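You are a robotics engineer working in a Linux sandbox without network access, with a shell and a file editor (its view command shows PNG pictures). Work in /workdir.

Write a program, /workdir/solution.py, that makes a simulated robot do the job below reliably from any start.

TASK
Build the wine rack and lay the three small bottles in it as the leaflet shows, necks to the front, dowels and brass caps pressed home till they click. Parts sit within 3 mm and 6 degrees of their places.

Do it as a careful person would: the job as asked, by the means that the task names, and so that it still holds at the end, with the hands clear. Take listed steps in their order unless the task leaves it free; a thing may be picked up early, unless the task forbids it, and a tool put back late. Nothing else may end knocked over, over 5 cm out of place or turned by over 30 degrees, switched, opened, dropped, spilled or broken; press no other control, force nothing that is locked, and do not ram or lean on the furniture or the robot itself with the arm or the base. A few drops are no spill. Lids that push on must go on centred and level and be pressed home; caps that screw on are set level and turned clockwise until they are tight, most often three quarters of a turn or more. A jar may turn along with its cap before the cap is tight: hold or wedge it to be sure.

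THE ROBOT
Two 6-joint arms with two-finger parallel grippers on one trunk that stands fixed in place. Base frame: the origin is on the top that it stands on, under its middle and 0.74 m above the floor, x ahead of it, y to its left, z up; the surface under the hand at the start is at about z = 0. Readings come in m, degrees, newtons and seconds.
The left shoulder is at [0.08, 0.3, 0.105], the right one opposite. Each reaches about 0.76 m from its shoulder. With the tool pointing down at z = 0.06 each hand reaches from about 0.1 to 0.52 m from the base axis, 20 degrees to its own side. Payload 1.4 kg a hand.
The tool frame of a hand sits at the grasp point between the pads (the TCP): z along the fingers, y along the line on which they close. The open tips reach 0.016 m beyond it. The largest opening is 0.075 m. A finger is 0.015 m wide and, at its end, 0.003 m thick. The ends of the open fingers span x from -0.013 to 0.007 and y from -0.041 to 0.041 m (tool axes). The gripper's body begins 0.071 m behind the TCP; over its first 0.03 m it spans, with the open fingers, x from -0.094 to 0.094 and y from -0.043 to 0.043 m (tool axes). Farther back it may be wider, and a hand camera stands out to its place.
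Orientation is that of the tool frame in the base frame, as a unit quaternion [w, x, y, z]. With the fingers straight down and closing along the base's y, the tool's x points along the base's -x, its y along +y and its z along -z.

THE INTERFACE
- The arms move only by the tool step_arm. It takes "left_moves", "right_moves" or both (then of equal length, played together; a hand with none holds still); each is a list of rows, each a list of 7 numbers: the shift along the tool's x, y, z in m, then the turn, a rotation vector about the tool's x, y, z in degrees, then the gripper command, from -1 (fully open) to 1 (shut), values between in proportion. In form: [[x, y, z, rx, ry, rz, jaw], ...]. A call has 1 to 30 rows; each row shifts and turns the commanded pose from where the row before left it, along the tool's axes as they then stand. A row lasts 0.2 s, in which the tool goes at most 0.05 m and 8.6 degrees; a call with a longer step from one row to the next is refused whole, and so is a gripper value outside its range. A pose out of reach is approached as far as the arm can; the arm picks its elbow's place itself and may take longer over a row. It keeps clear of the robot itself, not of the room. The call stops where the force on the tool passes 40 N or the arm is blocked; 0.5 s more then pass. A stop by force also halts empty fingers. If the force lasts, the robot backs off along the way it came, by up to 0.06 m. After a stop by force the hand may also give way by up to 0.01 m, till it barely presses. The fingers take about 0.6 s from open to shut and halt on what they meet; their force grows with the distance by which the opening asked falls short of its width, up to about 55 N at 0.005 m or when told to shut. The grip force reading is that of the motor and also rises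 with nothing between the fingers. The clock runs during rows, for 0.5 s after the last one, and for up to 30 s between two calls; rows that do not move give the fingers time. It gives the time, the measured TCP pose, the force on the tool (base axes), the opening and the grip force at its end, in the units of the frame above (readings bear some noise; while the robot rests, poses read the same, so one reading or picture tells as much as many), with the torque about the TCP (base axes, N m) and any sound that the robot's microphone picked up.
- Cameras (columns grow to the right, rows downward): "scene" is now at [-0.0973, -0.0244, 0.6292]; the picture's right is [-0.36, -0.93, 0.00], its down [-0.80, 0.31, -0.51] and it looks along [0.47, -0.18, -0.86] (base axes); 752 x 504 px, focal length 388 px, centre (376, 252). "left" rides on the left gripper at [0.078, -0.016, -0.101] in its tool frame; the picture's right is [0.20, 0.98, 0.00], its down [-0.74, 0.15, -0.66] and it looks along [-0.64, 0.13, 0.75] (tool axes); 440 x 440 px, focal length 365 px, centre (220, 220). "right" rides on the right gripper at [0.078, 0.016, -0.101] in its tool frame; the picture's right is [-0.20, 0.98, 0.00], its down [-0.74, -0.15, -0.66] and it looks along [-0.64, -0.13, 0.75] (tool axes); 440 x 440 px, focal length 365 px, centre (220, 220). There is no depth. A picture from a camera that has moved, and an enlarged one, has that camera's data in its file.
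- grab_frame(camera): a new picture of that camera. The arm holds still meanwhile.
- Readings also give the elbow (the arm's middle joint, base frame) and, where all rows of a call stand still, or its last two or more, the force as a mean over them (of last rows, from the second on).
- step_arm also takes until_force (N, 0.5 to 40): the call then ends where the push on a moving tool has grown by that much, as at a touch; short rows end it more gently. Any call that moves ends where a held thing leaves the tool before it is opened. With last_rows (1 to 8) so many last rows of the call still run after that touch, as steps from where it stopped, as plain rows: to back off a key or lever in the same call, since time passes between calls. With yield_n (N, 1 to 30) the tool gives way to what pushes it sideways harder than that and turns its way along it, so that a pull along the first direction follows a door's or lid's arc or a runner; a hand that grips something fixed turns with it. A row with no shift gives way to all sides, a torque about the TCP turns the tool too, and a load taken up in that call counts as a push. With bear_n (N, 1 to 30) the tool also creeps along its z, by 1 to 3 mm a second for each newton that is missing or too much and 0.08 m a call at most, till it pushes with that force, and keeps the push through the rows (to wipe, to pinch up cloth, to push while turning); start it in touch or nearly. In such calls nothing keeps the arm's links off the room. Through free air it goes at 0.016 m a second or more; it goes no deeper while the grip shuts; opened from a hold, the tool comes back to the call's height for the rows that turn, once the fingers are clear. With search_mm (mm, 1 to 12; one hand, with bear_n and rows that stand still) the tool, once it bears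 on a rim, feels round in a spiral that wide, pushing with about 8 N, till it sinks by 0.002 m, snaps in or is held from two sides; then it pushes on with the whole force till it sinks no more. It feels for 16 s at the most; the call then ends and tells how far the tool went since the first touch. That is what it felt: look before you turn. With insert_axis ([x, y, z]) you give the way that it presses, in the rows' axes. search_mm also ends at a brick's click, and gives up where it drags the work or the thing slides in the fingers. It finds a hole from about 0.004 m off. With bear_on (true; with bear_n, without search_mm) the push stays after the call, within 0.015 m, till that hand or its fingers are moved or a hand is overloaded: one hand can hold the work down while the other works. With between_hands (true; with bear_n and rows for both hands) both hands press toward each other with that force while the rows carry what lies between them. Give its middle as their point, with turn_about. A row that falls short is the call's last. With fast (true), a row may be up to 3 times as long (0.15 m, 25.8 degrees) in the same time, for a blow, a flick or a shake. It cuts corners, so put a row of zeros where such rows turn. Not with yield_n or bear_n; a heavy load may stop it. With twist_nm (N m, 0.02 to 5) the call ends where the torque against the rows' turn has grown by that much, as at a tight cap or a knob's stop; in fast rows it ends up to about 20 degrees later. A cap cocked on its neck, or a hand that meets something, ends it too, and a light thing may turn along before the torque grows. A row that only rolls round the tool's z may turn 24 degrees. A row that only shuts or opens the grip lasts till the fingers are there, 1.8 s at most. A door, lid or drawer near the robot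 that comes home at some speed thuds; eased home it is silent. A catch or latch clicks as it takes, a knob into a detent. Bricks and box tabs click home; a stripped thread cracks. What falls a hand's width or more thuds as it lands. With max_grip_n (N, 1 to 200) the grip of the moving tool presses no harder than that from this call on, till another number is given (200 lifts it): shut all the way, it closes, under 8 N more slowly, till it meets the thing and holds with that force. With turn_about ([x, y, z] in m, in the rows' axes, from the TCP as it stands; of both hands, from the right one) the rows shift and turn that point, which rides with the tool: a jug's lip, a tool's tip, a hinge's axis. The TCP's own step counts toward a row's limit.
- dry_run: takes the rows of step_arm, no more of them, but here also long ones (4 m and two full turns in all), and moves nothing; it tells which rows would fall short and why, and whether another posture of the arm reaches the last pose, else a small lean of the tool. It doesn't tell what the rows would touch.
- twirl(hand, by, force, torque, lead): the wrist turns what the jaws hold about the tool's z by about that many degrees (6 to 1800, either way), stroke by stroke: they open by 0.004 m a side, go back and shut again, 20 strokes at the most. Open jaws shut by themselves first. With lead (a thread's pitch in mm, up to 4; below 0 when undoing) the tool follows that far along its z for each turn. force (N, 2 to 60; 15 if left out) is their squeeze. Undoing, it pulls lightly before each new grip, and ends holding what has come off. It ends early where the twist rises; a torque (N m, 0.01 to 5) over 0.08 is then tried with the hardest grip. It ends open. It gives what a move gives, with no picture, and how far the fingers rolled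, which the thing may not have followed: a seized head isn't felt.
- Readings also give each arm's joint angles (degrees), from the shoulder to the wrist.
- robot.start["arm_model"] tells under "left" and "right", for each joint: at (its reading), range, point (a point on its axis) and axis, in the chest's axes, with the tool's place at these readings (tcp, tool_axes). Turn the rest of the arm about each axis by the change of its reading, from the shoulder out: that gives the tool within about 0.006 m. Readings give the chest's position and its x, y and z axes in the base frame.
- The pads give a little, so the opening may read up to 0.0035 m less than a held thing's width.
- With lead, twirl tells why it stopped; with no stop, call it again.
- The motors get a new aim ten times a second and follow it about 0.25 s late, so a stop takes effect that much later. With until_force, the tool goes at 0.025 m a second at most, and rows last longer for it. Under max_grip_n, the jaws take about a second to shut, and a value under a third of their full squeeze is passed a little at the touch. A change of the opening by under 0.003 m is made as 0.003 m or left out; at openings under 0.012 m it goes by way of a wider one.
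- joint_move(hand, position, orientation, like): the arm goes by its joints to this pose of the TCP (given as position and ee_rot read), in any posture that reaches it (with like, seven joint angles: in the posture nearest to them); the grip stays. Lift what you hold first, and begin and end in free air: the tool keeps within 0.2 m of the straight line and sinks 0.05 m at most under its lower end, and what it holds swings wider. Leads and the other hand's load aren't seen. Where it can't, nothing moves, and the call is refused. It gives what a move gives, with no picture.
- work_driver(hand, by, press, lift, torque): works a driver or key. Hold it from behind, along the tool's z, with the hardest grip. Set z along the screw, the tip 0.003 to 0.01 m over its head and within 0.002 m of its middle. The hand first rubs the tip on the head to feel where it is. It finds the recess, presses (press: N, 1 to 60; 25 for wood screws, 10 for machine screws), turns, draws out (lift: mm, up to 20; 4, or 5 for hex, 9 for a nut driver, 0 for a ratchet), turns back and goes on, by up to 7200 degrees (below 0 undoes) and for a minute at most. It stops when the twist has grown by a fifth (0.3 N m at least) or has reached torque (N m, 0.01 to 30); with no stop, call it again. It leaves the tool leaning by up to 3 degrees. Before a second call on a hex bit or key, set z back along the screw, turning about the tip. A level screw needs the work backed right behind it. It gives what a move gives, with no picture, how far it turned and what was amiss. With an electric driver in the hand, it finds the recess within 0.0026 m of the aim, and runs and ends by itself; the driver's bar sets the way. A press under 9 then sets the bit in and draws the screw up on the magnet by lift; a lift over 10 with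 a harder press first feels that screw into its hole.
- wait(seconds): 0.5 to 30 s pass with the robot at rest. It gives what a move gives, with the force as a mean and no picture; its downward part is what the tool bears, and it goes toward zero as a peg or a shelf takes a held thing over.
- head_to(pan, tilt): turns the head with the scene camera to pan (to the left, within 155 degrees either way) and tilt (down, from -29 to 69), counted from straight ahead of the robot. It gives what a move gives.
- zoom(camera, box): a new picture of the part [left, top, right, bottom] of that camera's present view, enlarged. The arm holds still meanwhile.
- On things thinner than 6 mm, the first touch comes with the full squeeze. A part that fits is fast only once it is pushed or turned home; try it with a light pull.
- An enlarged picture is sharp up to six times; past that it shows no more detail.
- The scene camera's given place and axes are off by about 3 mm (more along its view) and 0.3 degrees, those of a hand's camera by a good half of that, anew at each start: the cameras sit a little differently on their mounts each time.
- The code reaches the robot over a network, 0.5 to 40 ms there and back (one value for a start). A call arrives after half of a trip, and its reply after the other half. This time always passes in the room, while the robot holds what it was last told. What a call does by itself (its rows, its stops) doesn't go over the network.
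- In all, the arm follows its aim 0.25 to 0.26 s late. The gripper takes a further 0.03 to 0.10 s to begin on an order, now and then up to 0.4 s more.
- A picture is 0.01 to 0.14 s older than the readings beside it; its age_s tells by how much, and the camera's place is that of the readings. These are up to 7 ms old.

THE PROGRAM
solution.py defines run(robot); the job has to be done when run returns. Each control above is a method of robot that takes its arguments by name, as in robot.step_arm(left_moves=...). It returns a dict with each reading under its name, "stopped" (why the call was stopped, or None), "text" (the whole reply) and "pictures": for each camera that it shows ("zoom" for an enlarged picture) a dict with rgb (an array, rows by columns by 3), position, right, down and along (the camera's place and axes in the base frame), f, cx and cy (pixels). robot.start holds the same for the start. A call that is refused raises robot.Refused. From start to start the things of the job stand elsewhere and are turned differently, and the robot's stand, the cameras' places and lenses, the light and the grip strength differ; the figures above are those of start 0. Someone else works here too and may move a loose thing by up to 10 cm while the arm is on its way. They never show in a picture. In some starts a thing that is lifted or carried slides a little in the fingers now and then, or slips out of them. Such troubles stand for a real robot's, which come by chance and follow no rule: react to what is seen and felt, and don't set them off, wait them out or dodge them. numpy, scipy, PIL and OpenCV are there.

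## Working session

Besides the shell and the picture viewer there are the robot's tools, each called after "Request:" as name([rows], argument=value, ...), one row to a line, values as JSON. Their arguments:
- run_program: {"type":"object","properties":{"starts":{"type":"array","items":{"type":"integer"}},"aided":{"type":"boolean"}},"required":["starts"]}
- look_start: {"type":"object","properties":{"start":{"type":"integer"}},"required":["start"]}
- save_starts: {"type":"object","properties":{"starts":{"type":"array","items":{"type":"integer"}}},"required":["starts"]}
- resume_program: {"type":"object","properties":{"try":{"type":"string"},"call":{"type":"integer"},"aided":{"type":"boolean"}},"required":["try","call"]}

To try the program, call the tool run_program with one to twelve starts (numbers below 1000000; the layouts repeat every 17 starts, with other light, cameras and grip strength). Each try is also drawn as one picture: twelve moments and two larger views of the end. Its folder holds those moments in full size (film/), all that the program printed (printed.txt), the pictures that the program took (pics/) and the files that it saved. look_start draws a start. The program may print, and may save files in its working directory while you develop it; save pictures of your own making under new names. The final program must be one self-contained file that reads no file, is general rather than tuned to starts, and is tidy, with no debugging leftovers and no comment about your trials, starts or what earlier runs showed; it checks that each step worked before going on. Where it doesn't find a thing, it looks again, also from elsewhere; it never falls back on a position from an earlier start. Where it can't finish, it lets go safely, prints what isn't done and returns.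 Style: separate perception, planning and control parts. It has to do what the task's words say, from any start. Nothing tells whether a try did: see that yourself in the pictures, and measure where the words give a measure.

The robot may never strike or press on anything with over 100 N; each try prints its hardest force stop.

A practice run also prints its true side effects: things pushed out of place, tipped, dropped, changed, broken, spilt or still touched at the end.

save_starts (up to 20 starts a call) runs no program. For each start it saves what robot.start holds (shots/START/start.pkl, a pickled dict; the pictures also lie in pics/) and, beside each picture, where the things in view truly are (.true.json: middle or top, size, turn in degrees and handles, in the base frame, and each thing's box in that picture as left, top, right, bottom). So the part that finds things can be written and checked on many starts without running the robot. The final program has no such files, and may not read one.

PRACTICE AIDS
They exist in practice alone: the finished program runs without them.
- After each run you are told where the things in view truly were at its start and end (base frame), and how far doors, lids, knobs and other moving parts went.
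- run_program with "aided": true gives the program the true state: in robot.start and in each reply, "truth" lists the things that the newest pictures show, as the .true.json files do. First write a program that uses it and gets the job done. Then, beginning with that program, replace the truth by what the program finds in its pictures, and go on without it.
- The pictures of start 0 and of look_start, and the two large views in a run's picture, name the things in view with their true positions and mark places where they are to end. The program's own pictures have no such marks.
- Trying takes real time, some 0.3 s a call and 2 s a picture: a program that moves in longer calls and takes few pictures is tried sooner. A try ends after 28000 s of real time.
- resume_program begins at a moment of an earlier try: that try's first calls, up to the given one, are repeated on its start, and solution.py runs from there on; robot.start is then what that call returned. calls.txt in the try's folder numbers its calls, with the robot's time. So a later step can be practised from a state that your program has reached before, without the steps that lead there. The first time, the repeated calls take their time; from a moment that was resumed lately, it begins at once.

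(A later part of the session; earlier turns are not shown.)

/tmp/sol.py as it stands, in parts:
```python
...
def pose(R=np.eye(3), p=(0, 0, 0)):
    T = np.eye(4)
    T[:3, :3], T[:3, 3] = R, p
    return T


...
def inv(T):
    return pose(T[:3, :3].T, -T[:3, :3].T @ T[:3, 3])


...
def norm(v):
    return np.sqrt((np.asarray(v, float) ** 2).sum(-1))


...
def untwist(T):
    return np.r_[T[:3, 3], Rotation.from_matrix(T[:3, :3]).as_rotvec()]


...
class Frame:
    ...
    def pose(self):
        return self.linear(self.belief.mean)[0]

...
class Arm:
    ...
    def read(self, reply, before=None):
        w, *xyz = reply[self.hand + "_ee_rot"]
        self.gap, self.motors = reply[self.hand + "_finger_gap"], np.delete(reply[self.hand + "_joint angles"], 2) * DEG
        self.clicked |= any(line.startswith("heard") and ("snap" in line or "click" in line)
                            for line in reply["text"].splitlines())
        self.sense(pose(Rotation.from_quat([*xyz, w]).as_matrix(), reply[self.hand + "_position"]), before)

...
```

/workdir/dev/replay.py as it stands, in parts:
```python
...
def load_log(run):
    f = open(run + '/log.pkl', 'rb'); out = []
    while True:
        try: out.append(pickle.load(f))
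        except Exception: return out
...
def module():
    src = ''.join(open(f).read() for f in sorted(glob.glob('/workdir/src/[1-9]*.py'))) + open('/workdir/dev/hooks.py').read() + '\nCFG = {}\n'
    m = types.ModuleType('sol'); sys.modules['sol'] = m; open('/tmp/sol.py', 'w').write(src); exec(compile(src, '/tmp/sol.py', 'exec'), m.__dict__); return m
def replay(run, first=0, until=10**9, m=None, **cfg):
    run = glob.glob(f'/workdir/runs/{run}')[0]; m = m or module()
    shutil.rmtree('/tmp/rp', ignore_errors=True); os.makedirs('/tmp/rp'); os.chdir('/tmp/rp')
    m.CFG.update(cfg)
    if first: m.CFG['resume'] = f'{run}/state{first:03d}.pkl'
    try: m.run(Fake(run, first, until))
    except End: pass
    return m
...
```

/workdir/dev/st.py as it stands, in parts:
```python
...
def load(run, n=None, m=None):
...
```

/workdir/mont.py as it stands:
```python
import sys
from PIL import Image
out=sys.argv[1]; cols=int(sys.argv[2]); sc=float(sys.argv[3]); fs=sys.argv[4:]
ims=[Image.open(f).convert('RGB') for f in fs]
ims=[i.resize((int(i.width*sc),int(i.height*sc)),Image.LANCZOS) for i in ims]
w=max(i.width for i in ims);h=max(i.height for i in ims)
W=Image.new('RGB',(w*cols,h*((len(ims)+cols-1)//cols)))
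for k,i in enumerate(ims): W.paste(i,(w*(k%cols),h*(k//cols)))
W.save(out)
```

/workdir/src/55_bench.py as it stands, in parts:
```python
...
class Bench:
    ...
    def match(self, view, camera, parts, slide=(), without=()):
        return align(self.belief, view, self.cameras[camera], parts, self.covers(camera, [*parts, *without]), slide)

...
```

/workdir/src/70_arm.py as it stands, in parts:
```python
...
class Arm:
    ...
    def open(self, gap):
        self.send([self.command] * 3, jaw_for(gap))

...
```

```bash
cd /workdir/dev; cat > f6.py <<'EOF'
import sys, glob, pickle, numpy as np, re
import replay
m = replay.module()
run = sys.argv[1]; d=f'/workdir/runs/{run}'
log = replay.load_log(d); start = pickle.load(open(d+'/start.pkl','rb'))
def tool(r,h): 
    from scipy.spatial.transform import Rotation as R
    q=r[h+'_ee_rot']; return m.pose(R.from_quat([*q[1:],q[0]]).as_matrix(), r[h+'_position'])
def cam(p):
    u,_,vt=np.linalg.svd(np.c_[p['right'],p['down'],p['along']]); return m.pose(u@vt,p['position'])
local={h: m.inv(tool(start,h))@cam(start['pictures'][h]) for h in m.SIDE}
rel={int(l.split()[0]): l.split('relock')[1].strip() for l in open(d+'/dev.txt') if 'relock' in l}
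last=start; prev=None
for n,name,kw,r in log:
    if 't' in r and 'left_position' in r: last=r; prev=(name,len(kw.get('right_moves',kw.get('left_moves',[]))))
    if name in('grab_frame','zoom') and kw['camera'] in m.SIDE:
        h=kw['camera']; p=list(r['pictures'].values())[0]
        dd=m.untwist(m.inv(tool(last,h))@cam(p)@m.inv(local[h])) if name=='grab_frame' else np.zeros(6)
        if n in rel or len(sys.argv)>2: print(n,h,prev,'age',p.get('age_s'),r.get('age_s'),'moved',dd[:3]*1e3,np.degrees(dd[3:]),rel.get(n,''))
print(log[24][3].keys(), list(log[24][3]['pictures'].values())[0].keys(), log[24][3]['text'])
EOF
python f6.py 040_start618 all | head -50;  python f6.py 040_start618 | tail -12; cat ../src/70_arm.py
```

```text
26 right ('step_arm', 15) age 0.103 None moved [ 0.1 -0.3  0. ] [ 0.1 -0.1 -0.1] 
29 right ('step_arm', 8) age 0.096 None moved [ 0.5 -0.8  0. ] [ 0.1 -0.1 -0.1] 
32 right ('step_arm', 19) age 0.102 None moved [-0.   0.1  0.2] [ 0.1 -0.1 -0.2] 
35 right ('step_arm', 10) age 0.101 None moved [ 0.2  0.  -0.5] [ 0.2 -0.1 -0.1] 
40 left ('step_arm', 12) age 0.119 None moved [ 0.2 -0.4  0.2] [ 0.1  0.  -0.1] 
43 left ('step_arm', 12) age 0.108 None moved [-0.3 -0.4  0.1] [ 0.2 -0.  -0.1] 
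49 right ('step_arm', 21) age 0.107 None moved [ 0.5 -0.7 -0.1] [-0.  -0.1 -0.1] 
54 right ('step_arm', 6) age 0.123 None moved [ 0.6 -0.8 -0.3] [ 0.1 -0.1 -0.1] 
57 right ('step_arm', 10) age 0.106 None moved [-0.  -0.4  0.1] [ 0.  -0.1 -0. ] 
59 right ('step_arm', 5) age 0.112 None moved [0. 0. 0.] [0. 0. 0.] 
71 right ('step_arm', 6) age 0.106 None moved [ 0.4 -0.6 -0.1] [-0. -0. -0.] 
74 right ('step_arm', 7) age 0.116 None moved [ 0.5 -0.5 -0.2] [ 0.  -0.  -0.1] 
84 right ('step_arm', 2) age 0.107 None moved [ 0.4 -0.5 -0. ] [ 0.  -0.  -0.1] 
87 right ('step_arm', 2) age 0.093 None moved [-0.1 -0.3 -0.3] [ 0.  -0.  -0.1] 
95 right ('step_arm', 6) age 0.096 None moved [ 0.2 -0.4  0.2] [-0.1 -0.1 -0.1] 
98 right ('step_arm', 14) age 0.101 None moved [ 0.3 -0.8 -0. ] [-0.  -0.1 -0.1] 
103 right ('step_arm', 6) age 0.124 None moved [ 0.2 -1.   0.2] [ 0.  -0.1 -0. ] 
106 right ('step_arm', 16) age 0.12 None moved [ 0.4 -0.5 -0.1] [ 0.  -0.  -0.2] 
108 right ('step_arm', 5) age 0.109 None moved [0. 0. 0.] [0. 0. 0.] 
122 right ('step_arm', 6) age 0.117 None moved [ 0.2 -0.4  0.2] [ 0.1 -0.1 -0.1] 
125 right ('step_arm', 17) age 0.116 None moved [ 0.3 -0.8  0. ] [ 0.  -0.1 -0.1] 0.38 -> 0.80 tool [-1.1 -3.5 -5.2] plinth [0. 0. 0.]
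130 right ('step_arm', 7) age 0.108 None moved [ 0.3 -1.   0.1] [ 0.  -0.1 -0.1] 0.43 -> 0.82 tool [0.4 3.2 6.3] plinth [ 0.  0. -0.]
133 right ('step_arm', 9) age 0.107 None moved [ 0.4 -0.9 -0.1] [-0.1 -0.2 -0.1] 
135 right ('step_arm', 6) age 0.104 None moved [0. 0. 0.] [0. 0. 0.] 0.46 -> 0.84 tool [ 2.  -1.2  0.5] plinth [ 0.1 -1.1 -0. ]
151 right ('step_arm', 6) age 0.111 None moved [ 0.2 -0.6 -0.1] [-0.  -0.  -0.2] 
158 left ('step_arm', 10) age 0.117 None moved [-0.1 -0.1  0.1] [ 0.  0. -0.] 
163 left ('step_arm', 6) age 0.1 None moved [ 0.2 -0.   0.1] [-0.  -0.1 -0.2] 
166 left ('step_arm', 18) age 0.109 None moved [ 0.1 -0.5 -0.5] [ 0.1 -0.  -0. ] 
168 left ('step_arm', 7) age 0.095 None moved [0. 0. 0.] [0. 0. 0.] 0.06 -> 0.93 tool [ 0.8 -2.9  6.6] plinth [-0.4  0.6 -0. ]
176 left ('step_arm', 7) age 0.12 None moved [0. 0. 0.] [0. 0. 0.] 
185 left ('step_arm', 7) age 0.118 None moved [0. 0. 0.] [0. 0. 0.] 
188 left ('step_arm', 6) age 0.095 None moved [0. 0. 0.] [0. 0. 0.] 
196 left ('step_arm', 6) age 0.094 None moved [0. 0. 0.] [0. 0. 0.] 
214 left ('step_arm', 1) age 0.107 None moved [ 0.1 -0.5  0.1] [ 0.1 -0.1 -0.1] 
220 right ('step_arm', 3) age 0.116 None moved [ 0.3 -0.6 -0.2] [ 0.1 -0.1 -0.1] 
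226 right ('step_arm', 1) age 0.124 None moved [ 0.3 -0.9 -0.2] [-0.  -0.1 -0.2] 0.33 -> 0.81 tool [-1.3 -2.8 -4. ] plinth [-0. -0.  0.]
229 right ('step_arm', 20) age 0.097 None moved [ 0.2 -0.2  0.2] [-0.  -0.1 -0.2] 0.57 -> 0.82 tool [2.7 2.6 0.4] plinth [-0.6  0.7 -0. ]
231 right ('step_arm', 4) age 0.096 None moved [ 0.2 -0.1 -0.1] [ 0.1 -0.1 -0.1] 
240 right ('step_arm', 2) age 0.108 None moved [ 0.2 -0.1 -0. ] [ 0.1 -0.  -0. ] 
243 right ('step_arm', 2) age 0.098 None moved [-0.  -0.1  0. ] [ 0.  -0.  -0.2] 
246 right ('step_arm', 2) age 0.094 None moved [ 0.1 -0.3 -0. ] [ 0.2  0.  -0.1] 
249 right ('step_arm', 6) age 0.12 None moved [ 0.1 -0.1  0.2] [ 0.1 -0.1 -0.1] 
259 right ('step_arm', 2) age 0.119 None moved [ 0.  -0.1  0.3] [ 0.  -0.  -0.1] 
262 right ('step_arm', 2) age 0.112 None moved [ 0.1 -0.1 -0. ] [ 0.1  0.  -0.1] 
265 right ('step_arm', 2) age 0.104 None moved [ 0.2 -0.2 -0.1] [ 0.1  0.  -0.2] 
270 right ('step_arm', 6) age 0.123 None moved [ 0.  -0.1 -0.2] [ 0.1 -0.  -0.1] 
273 right ('step_arm', 5) age 0.113 None moved [ 0.2  0.1 -0. ] [ 0.  -0.1 -0.2] 
292 right ('step_arm', 2) age 0.102 None moved [ 0.5 -0.9  0.2] [-0.  -0.1  0. ] 
296 right ('step_arm', 2) age 0.125 None moved [ 0.4 -0.6 -0.1] [-0.  -0.1 -0.1] 
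301 right ('step_arm', 6) age 0.094 None moved [ 0.4 -0.8 -0.1] [-0.  -0.2 -0.1] 
125 right ('step_arm', 17) age 0.116 None moved [ 0.3 -0.8  0. ] [ 0.  -0.1 -0.1] 0.38 -> 0.80 tool [-1.1 -3.5 -5.2] plinth [0. 0. 0.]
130 right ('step_arm', 7) age 0.108 None moved [ 0.3 -1.   0.1] [ 0.  -0.1 -0.1] 0.43 -> 0.82 tool [0.4 3.2 6.3] plinth [ 0.  0. -0.]
135 right ('step_arm', 6) age 0.104 None moved [0. 0. 0.] [0. 0. 0.] 0.46 -> 0.84 tool [ 2.  -1.2  0.5] plinth [ 0.1 -1.1 -0. ]
168 left ('step_arm', 7) age 0.095 None moved [0. 0. 0.] [0. 0. 0.] 0.06 -> 0.93 tool [ 0.8 -2.9  6.6] plinth [-0.4  0.6 -0. ]
226 right ('step_arm', 1) age 0.124 None moved [ 0.3 -0.9 -0.2] [-0.  -0.1 -0.2] 0.33 -> 0.81 tool [-1.3 -2.8 -4. ] plinth [-0. -0.  0.]
229 right ('step_arm', 20) age 0.097 None moved [ 0.2 -0.2  0.2] [-0.  -0.1 -0.2] 0.57 -> 0.82 tool [2.7 2.6 0.4] plinth [-0.6  0.7 -0. ]
471 right ('step_arm', 7) age 0.095 None moved [ 0.2 -0.9  0.1] [ 0.1 -0.  -0.1] 0.38 -> 0.85 tool [0.8 0.8 1.8] plinth [-0.  0.  0.]
476 right ('step_arm', 5) age 0.111 None moved [0. 0. 0.] [0. 0. 0.] 0.45 -> 0.75 tool [1.6 0.4 1.7] plinth [-0.5 -0.1  0. ]
496 right ('step_arm', 6) age 0.092 None moved [ 0.3 -0.9  0.1] [ 0.  -0.  -0.1] 0.03 -> 0.92 tool [1.1 2.4 6.3] plinth [-0. -0.  0.]
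# ======================================================================================
# Control: one arm, with its joints' friction and play made up for
# ======================================================================================

class Missed(Exception):
    """A step did not go as it should have."""


def eased(count):
    """Shares of a way for count rows, gentle at both ends."""
    speed = np.minimum(np.minimum(np.arange(count) + 0.6, np.arange(count)[::-1] + 0.4), 2.6)
    return np.cumsum(speed) / speed.sum()


def jaw_for(gap):
    return float(np.clip(1 - 2 * gap / FULL_GAP, -1, 1))


class Arm:
    """Moves one arm through link angles; the command leads each joint by what its friction and play take."""
    STIFFNESS = np.array([80, 80, 80, 10, 10, 10])
    PLAY = np.array([0.2, 0.04, 0.04, 0.06, 0.1, 0.1]) * DEG
    STRAIN = np.array([1, 1, 1, 1.5, 1.5, 1.5]) * DEG
    SLACK = np.array([0.08, 0.08, 0.08, 0.12, 0.12, 0.15]) * DEG

    def __init__(self, robot, hand, linkage):
        self.robot, self.hand, self.linkage = robot, hand, linkage
        self.jaw, self.squeeze, self.clicked = -1.0, 200, False
        self.load, self.width, self.weight = None, 0.0, 0.0
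        self.bias, self.way = np.zeros(6), np.zeros(6)
        self.stiction = np.array([0.47, 0.55, 0.55, 0.5, 0.62, 0.7]) * DEG
        self.read(robot.start)
        self.command, self.anchored = self.motors.copy(), False

    @property
    def angles(self):
        return self.linkage.angles

    @property
    def tool(self):
        return self.linkage.pose

    @property
    def parked(self):
        return np.abs(self.angles - PARKED[self.hand]).max() < 5 * DEG

    def read(self, reply, before=None):
        w, *xyz = reply[self.hand + "_ee_rot"]
        self.gap, self.motors = reply[self.hand + "_finger_gap"], np.delete(reply[self.hand + "_joint angles"], 2) * DEG
        self.clicked |= any(line.startswith("heard") and ("snap" in line or "click" in line)
                            for line in reply["text"].splitlines())
        self.sense(pose(Rotation.from_quat([*xyz, w]).as_matrix(), reply[self.hand + "_position"]), before)

    def sense(self, reading, before=None):
        """Takes the joints from a reading of the tool's pose; within their play the links stay where they were."""
        angles = inverse(self.hand, reading)
        self.reading, self.motors = reading, self.motors if angles is None else angles
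        before = next(a for a in (before, self.angles, self.motors) if a is not None)
        self.linkage.update(np.clip(before, self.motors - self.PLAY, self.motors + self.PLAY), self.gap)

    def effects(self, points, angles):
        """How points that ride with the tool (three rows each) and then its turn follow the joints."""
        T, joints, axes = forward(self.hand, angles)
        return np.concatenate([np.cross(axes, p - joints).T for p in apply(T, points)] + [axes.T])

    def give(self, point, wrench, angles):
        """How far the commands must lead the joints for a force at a point of the tool and a torque (room axes)."""
        return self.effects([point], angles).T @ wrench / self.STIFFNESS

    def lags(self, angles):
        """How far the commands lead the motors to carry the load, and how much farther to move them."""
        droop = self.give(np.zeros(3), self.weight * np.eye(6)[2], angles)
        borne = np.abs(weight_torques(self.hand, angles) / self.STIFFNESS - droop)
        return self.bias + droop, self.stiction + 0.12 * borne

    def strain(self):
        """How far the joints are behind their commands beyond what friction explains, in shares of STRAIN."""
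        droop, friction = self.lags(self.angles)
        return ((np.abs(self.command - self.motors - droop) - friction) / self.STRAIN).max()

    def anchor(self):
        """Sets the robot's own commanded pose, which the rows build on, to the one kept here."""
        T = forward(self.hand, self.command)[0]
        *xyz, w = Rotation.from_matrix(T[:3, :3]).as_quat()
        try:
            self.read(self.robot.joint_move(hand=self.hand, position=T[:3, 3].tolist(), orientation=[w, *xyz],
                                            like=np.insert(self.command / DEG, 2, 0).tolist()))
            self.anchored = True
        except self.robot.Refused:
            self.anchored = False

    def send(self, commands, jaws=None, before=None):
        """Plays joint commands as rows."""
        if not self.anchored:
            self.anchor()
        rows, last = [], self.command
        for command, jaw in zip(commands, np.broadcast_to(self.jaw if jaws is None else jaws, len(commands))):
            command = np.clip(command, JOINT_LOW - DEG, JOINT_HIGH + DEG)
            for count in range(1, 200):
                poses = [forward(self.hand, last + (command - last) * k / count)[0] for k in range(count + 1)]
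                steps = np.array([untwist(inv(A) @ B) for A, B in zip(poses, poses[1:])])
                if norm(steps[:, :3]).max() < 0.049 and norm(steps[:, 3:]).max() < 8.5 * DEG:
                    break
            rows += [([*step[:3], *step[3:] / DEG, float(jaw)], last + (command - last) * (k + 1) / count)
                     for k, step in enumerate(steps)]
            last = command
        for first in range(0, len(rows), 30):
            batch = rows[first:first + 30]
            reply = self.robot.step_arm(**{self.hand + "_moves": [row for row, _ in batch]}, max_grip_n=self.squeeze)
            self.command, self.jaw = batch[-1][1], batch[-1][0][6]
            self.read(reply, before)
            if reply["stopped"] or "out of reach" in reply["text"]:
                self.command, self.anchored = self.motors + self.lags(self.angles)[0], False
                self.way = np.zeros(6)
                self.linkage.barred += [self.reading] * ("would meet" in reply["text"])
                raise Missed(reply["stopped"] or "the arm fell short")

    def lead(self, path):
        """The commands that take the links along a path of angles; a joint that creeps on keeps its lead."""
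        commands, command, links = [], self.command.copy(), self.angles.copy()
        span, (droop, friction) = np.abs(np.array(path) - links).max(0), self.lags(links)
        taut = (span < 4 * DEG) & (self.way * (command - self.motors - droop) > friction - 0.5 * DEG)
        for target in path:
            error, (droop, friction) = target - links, self.lags(target)
            onward = error * self.way > 0
            moving = (np.abs(error) > self.SLACK) | onward
            self.way = np.where(moving, np.sign(error), self.way)
            fresh = target + droop + self.way * (friction + self.PLAY - 0.08 * DEG * (span < 0.8 * DEG))
            command = np.where(onward & taut, command + error, np.where(moving, fresh, command))
            links = np.where(moving, target, links)
            commands.append(command)
        return commands

    def follow(self, path, free=True):
        """Follows a path of link angles; in free air the joints that moved show their lag."""
        start, motors, commands = self.angles, self.motors, self.lead(path)
        self.send(commands + commands[-1:], before=path[-5] if len(path) > 5 else start)
        if free:
            droop, friction = self.lags(self.angles)
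            if np.abs(self.command - self.motors - droop - self.way * friction).max() > 1.2 * DEG:
                self.send(commands[-1:], before=self.angles)
            surplus = self.command - self.motors - droop - self.way * friction
            late = path[-1] - path[len(path) // 2 - 1]
            moved = (np.abs(self.motors - motors) > 0.5 * DEG) & (np.abs(late) > 0.3 * DEG)
            self.bias += 0.2 * moved * np.clip(surplus, -0.6 * DEG, 0.6 * DEG)
            self.stiction += 0.08 * moved * self.way * np.clip(surplus, -0.4 * DEG, 0.4 * DEG)

    def sweep(self, legs):
        """Goes along legs, each a list of link angles, straight in the joints and slowing between the legs."""
        path = [self.angles]
        for leg in filter(None, legs):
            corners = np.array([path[-1], *leg])
            fine = [np.linspace(a, b, 4, endpoint=False) for a, b in zip(corners, corners[1:])]
            fine = np.concatenate([*fine, corners[-1:]])
            way = [forward(self.hand, angles)[0] for angles in fine]
            steps = np.array([untwist(inv(A) @ B) for A, B in zip(way, way[1:])])
            rows = np.r_[0, np.cumsum(np.maximum(norm(steps[:, :3]) / 0.04, norm(steps[:, 3:]) / (7 * DEG)) + 1e-6)]
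            shares = eased(int(rows[-1] + min(rows[-1] + 1, 3)))
            path += list(np.transpose([np.interp(shares * rows[-1], rows, joint) for joint in fine.T]))
        if path[1:]:
            self.follow(path[1:])

    def reach(self, T):
        angles = self.linkage.solve(T)
        if joint_room(angles) < -1.5 * DEG:
            raise Missed("a pose is out of reach")
        return angles

    def straight(self, T, speed):
        """The link angles, row by row, of a straight way to the tool pose T."""
        start = self.tool
        step = untwist(inv(start) @ T)
        length = max(norm(step[:3]), 0.15 * norm(step[3:]), 0.35 * np.abs(self.reach(T) - self.angles)[:3].max())
        rows = length / (0.2 * speed)
        return [self.reach(blend(start, T, k)) for k in eased(int(rows + min(rows + 1, 2)))]

    def glide(self, T, speed=0.06, free=True):
        self.follow(self.straight(T, speed), free)

    def arrive(self, T, within, free=True):
        """Glides to T and makes up for what is then missing, ever less strictly, unless something holds it back."""
        for attempt in range(6):
            error = untwist(inv(self.tool) @ T)
            if max(norm(error[:3]), 0.05 * norm(error[3:])) < within + 0.3 * MM * attempt:
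                break
            if attempt and self.strain() > 1:
                break
            self.glide(T, free=free and not attempt)

    def aim(self, T, points, within, landing=True, tries=5):
        """Trims the joints, the wrist's above all, till the points are right above their places at T.

        For a landing they are to be where the shoulder alone would lower them to these; gives its turn for that.
        """
        for attempt in range(tries + 1):
            error, G = self.reach(T) - self.angles, self.effects(points, self.angles)
            heights = np.zeros(len(G), bool)
            heights[2:-3:3] = True
            down = G[:, 1] / G[heights, 1].mean() if landing else heights
            across = G - np.outer(down, G[heights].mean(0))
            across *= np.r_[np.tile([1, 1, 0.5], len(points)), [0.02] * 3][:, None]
            left = (across @ error).reshape(-1, 3)
            off = norm(left[:-1]).max()
            if off < within and norm(left[-1]) < 0.02 * 2 * DEG or attempt == tries:
                return (G[heights] @ error).mean() / G[heights, 1].mean(), off
            effort = np.array([0.2, 10, 0.35, 0.02, 0.02, 0.005]) * np.where(error * self.way < 0, 1.5, 1)
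            change = np.linalg.lstsq(np.r_[across, np.diag(effort)], np.r_[left.ravel(), np.zeros(6)], rcond=None)[0]
            change[np.abs(change) < self.SLACK] = 0
            if change.any():
                self.follow([self.angles + change])
            if self.strain() > 2:
                self.relax()

    def land(self, drop, depth):
        """Lowers the tool by this turn of the shoulder, then goes straight on by that depth."""
        touch = self.angles + drop * np.eye(6)[1]
        deep = self.reach(shift(z=-depth) @ self.linkage.at(touch))
        extra = np.eye(6)[1] * 0.3 * DEG
        path = [*np.linspace(self.angles, touch + extra, 4)[1:], *np.linspace(touch + extra, deep + extra, 4)]
        self.follow(path, free=False)

    def push(self, T, point, force, rows=4):
        """Heads for T and presses down through a point of the tool, as the joints' springs need it."""
        give, (droop, friction) = self.give(point, -force * np.eye(6)[2], self.angles), self.lags(self.angles)
        goal = self.reach(T) + droop + give + friction * np.eye(6)[1]
        self.way = np.zeros(6)
        self.send([*np.linspace(self.command, goal, rows + 1)[1:], goal])

    def haul(self, T, point, wrench, speed):
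        """Goes straight to T against a drag that takes this force through a point of the tool and this torque."""
        path = self.straight(T, speed)
        commands = [command + self.give(point, wrench, angles) for command, angles in zip(self.lead(path), path)]
        self.way = np.zeros(6)
        self.send([*np.linspace(self.command, commands[0], 4)[1:], *commands[1:], commands[-1]])

    def relax(self):
        """Stops pushing on anything."""
        still, self.way = self.motors + self.lags(self.angles)[0], np.zeros(6)
        self.send([(self.command + still) / 2, still])

    def open(self, gap):
        self.send([self.command] * 3, jaw_for(gap))

    def close(self, force):
        self.squeeze = force
        self.send([self.command] * 3, 1.0)

Traceback (most recent call last):
  File "/workdir/dev/f6.py", line 20, in <module>
    print(log[24][3].keys(), list(log[24][3]['pictures'].values())[0].keys(), log[24][3]['text'])
                             ~~~~~~~~~~~~~~~~~~~~~~~~~~~~~~~~~~~~~^^^
IndexError: list index out of range
Exception ignored on flushing sys.stdout:
BrokenPipeError: [Errno 32] Broken pipe
Traceback (most recent call last):
  File "/workdir/dev/f6.py", line 20, in <module>
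    print(log[24][3].keys(), list(log[24][3]['pictures'].values())[0].keys(), log[24][3]['text'])
                             ~~~~~~~~~~~~~~~~~~~~~~~~~~~~~~~~~~~~~^^^
IndexError: list index out of range
```

```bash
cd /workdir/dev; cat > f7.py <<'EOF'
import sys, glob, pickle, numpy as np, re
import replay
rows=[]
for d in sorted(glob.glob('/workdir/runs/03[3-9]_*')+glob.glob('/workdir/runs/040_*')):
    try: log = replay.load_log(d)
    except Exception: continue
    ages={c:np.mean([p['age_s'] for n,name,kw,r in log for p in r['pictures'].values() if kw.get('camera')==c] or [0]) for c in ('right','left','scene')}
    txt=open(d+'/dev.txt').read(); bad=txt.count('relock'); 
    dd=[]
    for l in txt.splitlines():
        mm=re.match(r'(\d+) \d+s\s+look (left|right) f(\d+) n(\d+) cpu\S+ (.*)', l)
        if not mm: continue
        items=[(a,float(b)) for a,b in re.findall(r'([a-z_0-9]+) (\d\.\d\d)', mm[5]) if a!='fin']
        n=int(mm[4])-2; low=[a for a,b in items if b<0.5]
        bad += n>=1 and len(low)>=max(2,0.5*n)
        for x in re.findall(r'd\[([^\]]*)\]', mm[5])[:1]: dd.append(np.linalg.norm(np.array(x.split(),float)))
    lands=txt.count('land:')
    rows.append((ages['right'],d.split('/')[-1],bad,np.mean(dd),np.percentile(dd,90),lands,ages['left'],ages['scene']))
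for r in sorted(rows): print('%.3f %s bad %d d %.2f p90 %.2f lands %d  (%.3f %.3f)'%r)
EOF
python f7.py
```

```text
0.028 039_start615 bad 0 d 0.86 p90 1.42 lands 24  (0.032 0.033)
0.028 038_start599 bad 0 d 0.96 p90 1.49 lands 25  (0.033 0.029)
0.029 033_start511 bad 0 d 1.03 p90 1.59 lands 18  (0.030 0.026)
0.029 034_start552 bad 0 d 1.21 p90 2.06 lands 16  (0.034 0.027)
0.029 033_start506 bad 0 d 1.13 p90 1.88 lands 18  (0.028 0.031)
0.030 033_start512 bad 0 d 1.10 p90 1.91 lands 16  (0.029 0.031)
0.030 038_start600 bad 0 d 1.03 p90 1.51 lands 30  (0.035 0.034)
0.030 033_start514 bad 0 d 0.88 p90 1.27 lands 17  (0.033 0.028)
0.031 034_start560 bad 0 d 1.07 p90 1.77 lands 19  (0.032 0.029)
0.031 039_start619 bad 0 d 0.96 p90 1.41 lands 23  (0.035 0.034)
0.031 034_start556 bad 0 d 1.12 p90 1.67 lands 16  (0.030 0.030)
0.032 034_start551 bad 0 d 0.88 p90 1.59 lands 21  (0.028 0.031)
0.032 035_start562 bad 1 d 1.16 p90 1.62 lands 19  (0.038 0.028)
0.032 037_start596 bad 0 d 1.03 p90 1.38 lands 23  (0.033 0.035)
0.032 035_start569 bad 0 d 1.14 p90 1.73 lands 16  (0.035 0.036)
0.033 038_start601 bad 0 d 1.19 p90 1.83 lands 35  (0.027 0.030)
0.033 034_start555 bad 0 d 0.92 p90 1.49 lands 16  (0.032 0.032)
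0.033 035_start574 bad 1 d 1.04 p90 1.74 lands 18  (0.037 0.035)
0.033 037_start592 bad 0 d 0.97 p90 1.68 lands 23  (0.038 0.033)
0.033 035_start567 bad 2 d 1.27 p90 2.22 lands 35  (0.035 0.033)
0.034 035_start563 bad 0 d 0.86 p90 1.43 lands 17  (0.034 0.037)
0.034 036_start567 bad 0 d 1.13 p90 1.71 lands 2  (0.000 0.038)
0.034 035_start568 bad 0 d 0.85 p90 1.33 lands 20  (0.032 0.034)
0.034 034_start561 bad 0 d 1.09 p90 1.54 lands 22  (0.036 0.031)
0.034 035_start565 bad 0 d 0.94 p90 1.51 lands 16  (0.039 0.033)
0.034 037_start591 bad 1 d 1.23 p90 1.51 lands 29  (0.032 0.029)
0.035 037_start593 bad 0 d 0.86 p90 1.34 lands 30  (0.033 0.034)
0.035 033_start509 bad 0 d 1.01 p90 1.63 lands 20  (0.033 0.035)
0.035 038_start598 bad 0 d 0.91 p90 1.51 lands 27  (0.031 0.031)
0.035 040_start635 bad 2 d 1.19 p90 1.80 lands 22  (0.039 0.035)
0.035 040_start640 bad 0 d 0.93 p90 1.45 lands 21  (0.035 0.030)
0.035 035_start573 bad 0 d 1.09 p90 1.52 lands 16  (0.033 0.033)
0.035 033_start508 bad 0 d 1.04 p90 1.59 lands 17  (0.037 0.037)
0.035 039_start625 bad 4 d 1.19 p90 1.80 lands 20  (0.037 0.036)
0.036 040_start634 bad 0 d 1.08 p90 1.92 lands 19  (0.034 0.035)
0.036 040_start630 bad 0 d 1.10 p90 1.92 lands 20  (0.038 0.037)
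0.036 040_start642 bad 0 d 1.13 p90 2.01 lands 20  (0.038 0.039)
0.036 040_start625 bad 2 d 1.28 p90 2.04 lands 19  (0.035 0.034)
0.037 033_start540 bad 0 d 1.08 p90 1.74 lands 16  (0.033 0.040)
0.037 033_start507 bad 0 d 1.11 p90 1.83 lands 18  (0.037 0.034)
0.037 034_start553 bad 0 d 1.15 p90 1.65 lands 17  (0.038 0.038)
0.038 033_start523 bad 0 d 1.16 p90 1.80 lands 17  (0.041 0.038)
0.039 040_start628 bad 0 d 0.95 p90 1.46 lands 21  (0.041 0.036)
0.039 040_start631 bad 0 d 1.02 p90 1.59 lands 19  (0.041 0.036)
0.039 038_start611 bad 0 d 1.01 p90 1.68 lands 36  (0.038 0.039)
0.039 034_start550 bad 1 d 1.29 p90 2.12 lands 19  (0.040 0.041)
0.039 039_start624 bad 0 d 1.00 p90 1.36 lands 21  (0.033 0.039)
0.040 040_start632 bad 2 d 0.99 p90 1.51 lands 24  (0.040 0.037)
0.040 038_start597 bad 0 d 1.10 p90 1.97 lands 33  (0.037 0.039)
0.040 039_start613 bad 0 d 0.99 p90 1.56 lands 22  (0.036 0.039)
0.040 035_start590 bad 0 d 0.98 p90 1.70 lands 17  (0.038 0.038)
0.040 033_start513 bad 0 d 0.99 p90 1.53 lands 19  (0.038 0.037)
0.041 039_start622 bad 0 d 0.91 p90 1.39 lands 19  (0.040 0.037)
0.042 039_start627 bad 0 d 0.79 p90 1.15 lands 21  (0.035 0.038)
0.074 039_start612 bad 0 d 1.03 p90 1.45 lands 21  (0.080 0.081)
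0.080 037_start594 bad 4 d 1.22 p90 2.16 lands 36  (0.077 0.078)
0.080 035_start570 bad 0 d 0.98 p90 1.65 lands 18  (0.083 0.081)
0.081 040_start629 bad 2 d 1.18 p90 1.72 lands 20  (0.084 0.083)
0.082 037_start595 bad 0 d 0.99 p90 1.54 lands 22  (0.085 0.084)
0.085 033_start510 bad 0 d 1.14 p90 1.76 lands 17  (0.088 0.086)
0.086 035_start564 bad 0 d 1.08 p90 1.74 lands 17  (0.083 0.078)
0.092 039_start614 bad 0 d 0.99 p90 1.52 lands 23  (0.093 0.091)
0.095 034_start559 bad 0 d 1.01 p90 1.71 lands 16  (0.094 0.095)
0.097 034_start554 bad 1 d 0.86 p90 1.22 lands 17  (0.092 0.096)
0.104 040_start638 bad 1 d 0.95 p90 1.47 lands 23  (0.104 0.103)
0.107 039_start620 bad 1 d 1.16 p90 1.85 lands 20  (0.103 0.109)
0.108 039_start618 bad 11 d 1.24 p90 2.12 lands 59  (0.105 0.107)
0.109 040_start618 bad 9 d 1.56 p90 2.20 lands 23  (0.107 0.107)
0.112 034_start558 bad 1 d 0.93 p90 1.59 lands 19  (0.112 0.111)
0.113 033_start505 bad 0 d 1.12 p90 1.88 lands 18  (0.108 0.107)
0.115 035_start566 bad 1 d 0.92 p90 1.37 lands 23  (0.109 0.111)
0.115 034_start549 bad 1 d 0.98 p90 1.46 lands 21  (0.108 0.110)
0.116 039_start616 bad 0 d 0.86 p90 1.23 lands 20  (0.113 0.120)
```

```bash
cd /workdir; grep -v "push:" runs/040_start618/dev.txt | sed -n 8,112p | cut -c1-175; python mont.py pics/m1.png 4 1.05 runs/040_start618/v{122,125,130,133,166,168,226,229}.jpg 2>&1 | tail -1; ls runs/040_start618/v1[2-6]*.jpg
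```

```text
32 62s    look right f364 n9 cpu0.1 
35 66s    look right f364 n7 cpu0.1 
40 73s    look left f364 n13 cpu0.3 
43 78s    look left f364 n14 cpu0.3 
43 78s    tour: left off [-1.1 -0.2  0.1  1.2 -0.3  4.2] cam [ 1.9  1.2 -0.5] right off [-1.8 -0.3  1.8  3.9 -1.   2. ] cam [ 1.2 -2.9 -6.4]
43 78s   == advance 0 cpu 41 
43 78s    grip dowel3[212  30  35] hold(right lean 14 x 0 z 37 slack 9 cost 0.1 head 75 roll 0)
49 91s      look right f364 n13 cpu0.2 dowel0 0.51
52 96s      close: F [-0.1  1.2  3.9] gap 10.2 tool [210.9  29.7  46.5]
54 97s     look right f364 n14 cpu0.1 parts_board 0.60|dowel3 0.72 d[-0.7  1.3 -1.1]
54 97s       inhand [-0.4  0.1 35.9] lean 15.5 roll 0.2 
54 97s   fit right place(dowel -95 -60)
57 101s     look right f364 n11 cpu0.1 dowel3 0.66 d[1.  0.6 1. ]
57 101s       inhand [-0.4  0.2 35.8] lean 15.5 roll 0.3 
57 101s    thread right place(dowel -95 -60) 
59 103s      look right f896 n6 cpu0.1 parts_board 0.37|dowel3 0.84 d[ 0.5  0.2 -0. ]
59 103s        inhand [-0.4  0.3 35.8] lean 15.6 roll -0.0 
60 103s      look scene f1962 n8 cpu0.1 
62 105s      aim: off 0.5 F [-2.7 -0.2  1.8] gap 10.2 dowel3 at [-95.1 -60.5  18.9] ax [-0.6  0.2] 
63 107s      land: F [-0.5  0.8  5.3] gap 10.2 dowel3 at [-95.8 -61.1  11.7] ax [-0.8  0.1] 
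67 113s      !! heard: snap
67 113s     seat: F [ 1.2 -0.3 17.3] gap 10.2 dowel3 at [-91.7 -60.3   0.2] ax [-1.5 -0.1] 
71 117s     look right f364 n12 cpu0.1 parts_board 0.53
71 117s    fit: dowel3 at [-94.6 -60.2   3.8] ax [-0.7  0.5]  plinth 
71 117s   == advance 1 cpu 43 
71 117s   drag place(dowel -95 -60) hold(right lean 0 x 0 z 37 slack 9 cost 0.1 head 44 roll 0) 
71 117s    grip dowel3[282 -38  28] hold(right lean 0 x 0 z 37 slack 9 cost 0.1 head 44 roll 0)
74 120s      look right f364 n9 cpu0.1 
77 124s      close: F [-2.2 -0.6  4.4] gap 10.6 tool [281.9 -38.5  41.5]
78 127s     haul: miss [-7.3  8.2 -0.2] 0.5deg F [-14.2  -4.4  -1.3] gap 10.6 dowel3 at [-143.6  -23.     3.9] ax [ 0.4 -1.4] 
80 128s     look scene f1254 n6 cpu0.3 plinth 0.93 d[-2.1  1.5  0. ]
81 131s     haul: miss [-11.8  12.3   0.2] 0.6deg F [-14.7  -3.2  -2.7] gap 10.6 dowel3 at [-154.8  -22.4    4.7] ax [ 3.  -3.4] 
83 132s     look scene f1455 n7 cpu0.3 plinth 0.93 d[-0.8  3.   0. ]
84 132s      ~~ refit dowel3 fitted 0.82 [0. 0. 0.] [0. 0. 0.]
84 132s      look right f364 n6 cpu0.1 parts_board 0.56|dowel3 0.80 d[-1.3  0.4 -0.5]
84 132s        inhand [-0.7  0.1 37.5] lean 1.2 roll -0.1 
87 134s      ~~ refit dowel3 fitted 0.78 [0. 0. 0.] [0. 0. 0.]
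87 134s      look right f364 n6 cpu0.1 dowel3 0.78 d[ 0.2 -0.8 -0.7]
87 134s        inhand [-0.7  0.  37.6] lean 1.7 roll -0.1 
91 138s     true_up: F [-9.2 -7.6 -3.8] gap 10.6 dowel3 at [-93.5 -58.9   3.2] ax [-0.6 -0.7] 
95 142s     look right f364 n9 cpu0.1 dowel3 0.81 d[-0.8 -0.6 -0.4]
95 142s   == advance 1 cpu 45 
95 142s    grip dowel0[212  92  35] hold(right lean 14 x 0 z 37 slack 9 cost 0.4 head 75 roll 0)
98 147s      look right f364 n13 cpu0.1 
101 152s      close: F [-1.8 -1.1  4.5] gap 10.6 tool [210.4  91.9  47.5]
103 154s     look right f364 n13 cpu0.1 post3 0.59|dowel0 0.70 d[-0.6 -0.3 -1.1]
103 154s       inhand [ 0.6  0.1 37.6] lean 16.2 roll 0.2 
103 154s   fit right place(dowel -95 60)
106 158s     look right f364 n8 cpu0.1 dowel0 0.84
106 158s       inhand [ 0.8 -0.  37.7] lean 15.9 roll 0.2 
106 158s    thread right place(dowel -95 60) 
108 160s      look right f901 n4 cpu0.0 plinth 0.79|dowel0 0.85 d[ 0.9 -0.2  0.7]
108 160s        inhand [ 0.8 -0.  37.7] lean 15.8 roll 0.2 
109 160s      look scene f1962 n4 cpu0.1 bottle_board 0.48|plinth 0.92|chardonnay 0.88|dowel3 0.91
113 164s      aim: off 0.5 F [-0.2 -1.2  2.6] gap 10.2 dowel0 at [-96.1  58.8  22.7] ax [0.1 0.2] 
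114 166s      land: F [-0.5 -1.9  5.2] gap 10.2 dowel0 at [-94.2  60.   13.5] ax [-1.1 -0.5] 
118 172s      !! heard: snap
118 172s     seat: F [ 2.   0.1 11.2] gap 10.2 dowel0 at [-92.8  60.8   3.1] ax [-0.8 -0.3] 
122 176s     look right f364 n8 cpu0.1 
122 176s    fit: dowel0 at [-94.9  59.9   4. ] ax [-0.6  0.2]  plinth 
122 176s   == advance 2 cpu 48 
122 176s    grip dowel1[212 154  35] hold(right lean 14 x 0 z 37 slack 9 cost 0.8 head 89 roll 0)
125 182s      ~~ relock 0.38 -> 0.80 tool [-1.1 -3.5 -5.2] plinth [0. 0. 0.]
125 182s      look right f364 n10 cpu0.3 
128 187s      close: F [ 3.2 14.8  2.2] gap 10.6 tool [212.2 153.7  48.5]
130 189s     ~~ refit dowel1 held 0.73 [-0.  -3.2 -4.6] [-0.  -3.3  0. ]
130 189s     ~~ relock 0.43 -> 0.82 tool [0.4 3.2 6.3] plinth [ 0.  0. -0.]
130 189s     look right f364 n9 cpu0.4 dowel1 0.75 d[0.5 3.3 6.5]
130 189s       inhand [ 5.6 -0.2 41.7] lean 11.9 roll 0.1 
130 189s   fit right place(dowel 95 -60)
133 193s     look right f364 n12 cpu0.2 dowel1 0.73 d[-1.7 -0.2 -1.4]
133 193s       inhand [ 6.  -0.2 41.4] lean 11.6 roll 0.1 
133 193s    thread right place(dowel 95 -60) 
135 195s      ~~ relock 0.46 -> 0.84 tool [ 2.  -1.2  0.5] plinth [ 0.1 -1.1 -0. ]
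135 195s      look right f933 n5 cpu0.2 parts_board 0.77|plinth 0.91 d[ 0.1 -1.1 -0. ]|dowel1 0.70 d[ 2.  -1.3  0.7]
135 195s        inhand [ 6.2 -0.3 41.1] lean 11.6 roll 0.2 
136 195s      look scene f1962 n3 cpu0.1 parts_board 0.69|plinth 0.91 d[ 0.4  1.1 -0.1]|post0 0.90
141 200s      aim: off 0.9 F [ 0.4 -0.7  2.5] gap 10.6 dowel1 at [ 93.9 -60.9  20.4] ax [0.2 0.1] 
142 202s      land: F [ 1.3 -1.1  5.3] gap 10.6 dowel1 at [ 94.4 -61.5  13.2] ax [ 0.  -0.6] 
147 210s      !! heard: snap
147 210s     seat: F [-0.2 -1.1 16. ] gap 10.6 dowel1 at [ 97.2 -58.4   2.6] ax [-0.6 -0.7] 
151 214s     look right f364 n11 cpu0.2 
151 214s    fit: dowel1 at [ 95.1 -60.1   4.1] ax [ 0.1 -0.7]  plinth 
151 214s   == advance 3 cpu 51 
151 214s    grip dowel2[212 216  35] hold(left lean 14 x 0 z 37 slack 9 cost 0.6 head 0 roll 0)
158 225s      look left f364 n9 cpu0.1 
161 230s      close: F [-1.2 -1.4  2.9] gap 10.6 tool [212.2 216.2  47.7]
163 231s     look left f364 n10 cpu0.1 dowel2 0.79 d[-0.3 -0.  -0.6]
163 231s       inhand [ 0.7 -0.1 37. ] lean 15.4 roll -0.1 
163 231s   fit left place(dowel 95 60)
166 237s     look left f364 n8 cpu0.3 dowel2 0.68 d[ -2.2   4.3 -12.4]
166 237s       inhand [ 0.8 -0.2 37. ] lean 15.5 roll -0.1 
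166 237s    thread left place(dowel 95 60) 
168 239s      ~~ relock 0.06 -> 0.93 tool [ 0.8 -2.9  6.6] plinth [-0.4  0.6 -0. ]
168 239s      look left f881 n4 cpu0.2 plinth 0.93 d[-0.4  0.6 -0. ]|dowel2 0.76 d[ 0.7 -3.3  6.6]
168 239s        inhand [ 0.7 -0.1 37. ] lean 15.1 roll -0.1 
169 239s      look scene f1962 n2 cpu0.3 bottle_board 0.32|plinth 0.88 d[ 0.3 -0.6  0. ]
170 241s      aim: off 0.3 F [  1.4 -12.7   1.5] gap 10.6 dowel2 at [94.2 62.3 30.7] ax [ 0.5 -1. ] 
171 243s      land: F [  2.3 -15.1   6.6] gap 10.6 dowel2 at [96.7 57.  14.3] ax [-0.5  0.6] 
176 249s      look left f972 n4 cpu0.1 plinth 0.92|dowel2 0.79 d[ 0.4 -0.6  0.8]
176 249s        inhand [ 0.9 -0.2 36.8] lean 15.0 roll -0.1 
177 249s      look scene f1962 n3 cpu0.1 bottle_board 0.42|plinth 0.93|dowel1 0.96
181 254s      aim: off 0.3 F [0.8 2.6 1.3] gap 10.6 dowel2 at [95.1 60.4 17.6] ax [-0.1 -0.1] 
182 256s      land: F [  3.9 -11.4   4.1] gap 10.6 dowel2 at [95.5 60.1 15. ] ax [-0.3  0.1] 
185 259s      look left f966 n4 cpu0.1 plinth 0.92|dowel2 0.79
runs/040_start618/v122.jpg
runs/040_start618/v125.jpg
runs/040_start618/v130.jpg
runs/040_start618/v133.jpg
runs/040_start618/v135.jpg
runs/040_start618/v136.jpg
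runs/040_start618/v151.jpg
runs/040_start618/v158.jpg
runs/040_start618/v163.jpg
runs/040_start618/v166.jpg
runs/040_start618/v168.jpg
runs/040_start618/v169.jpg
```

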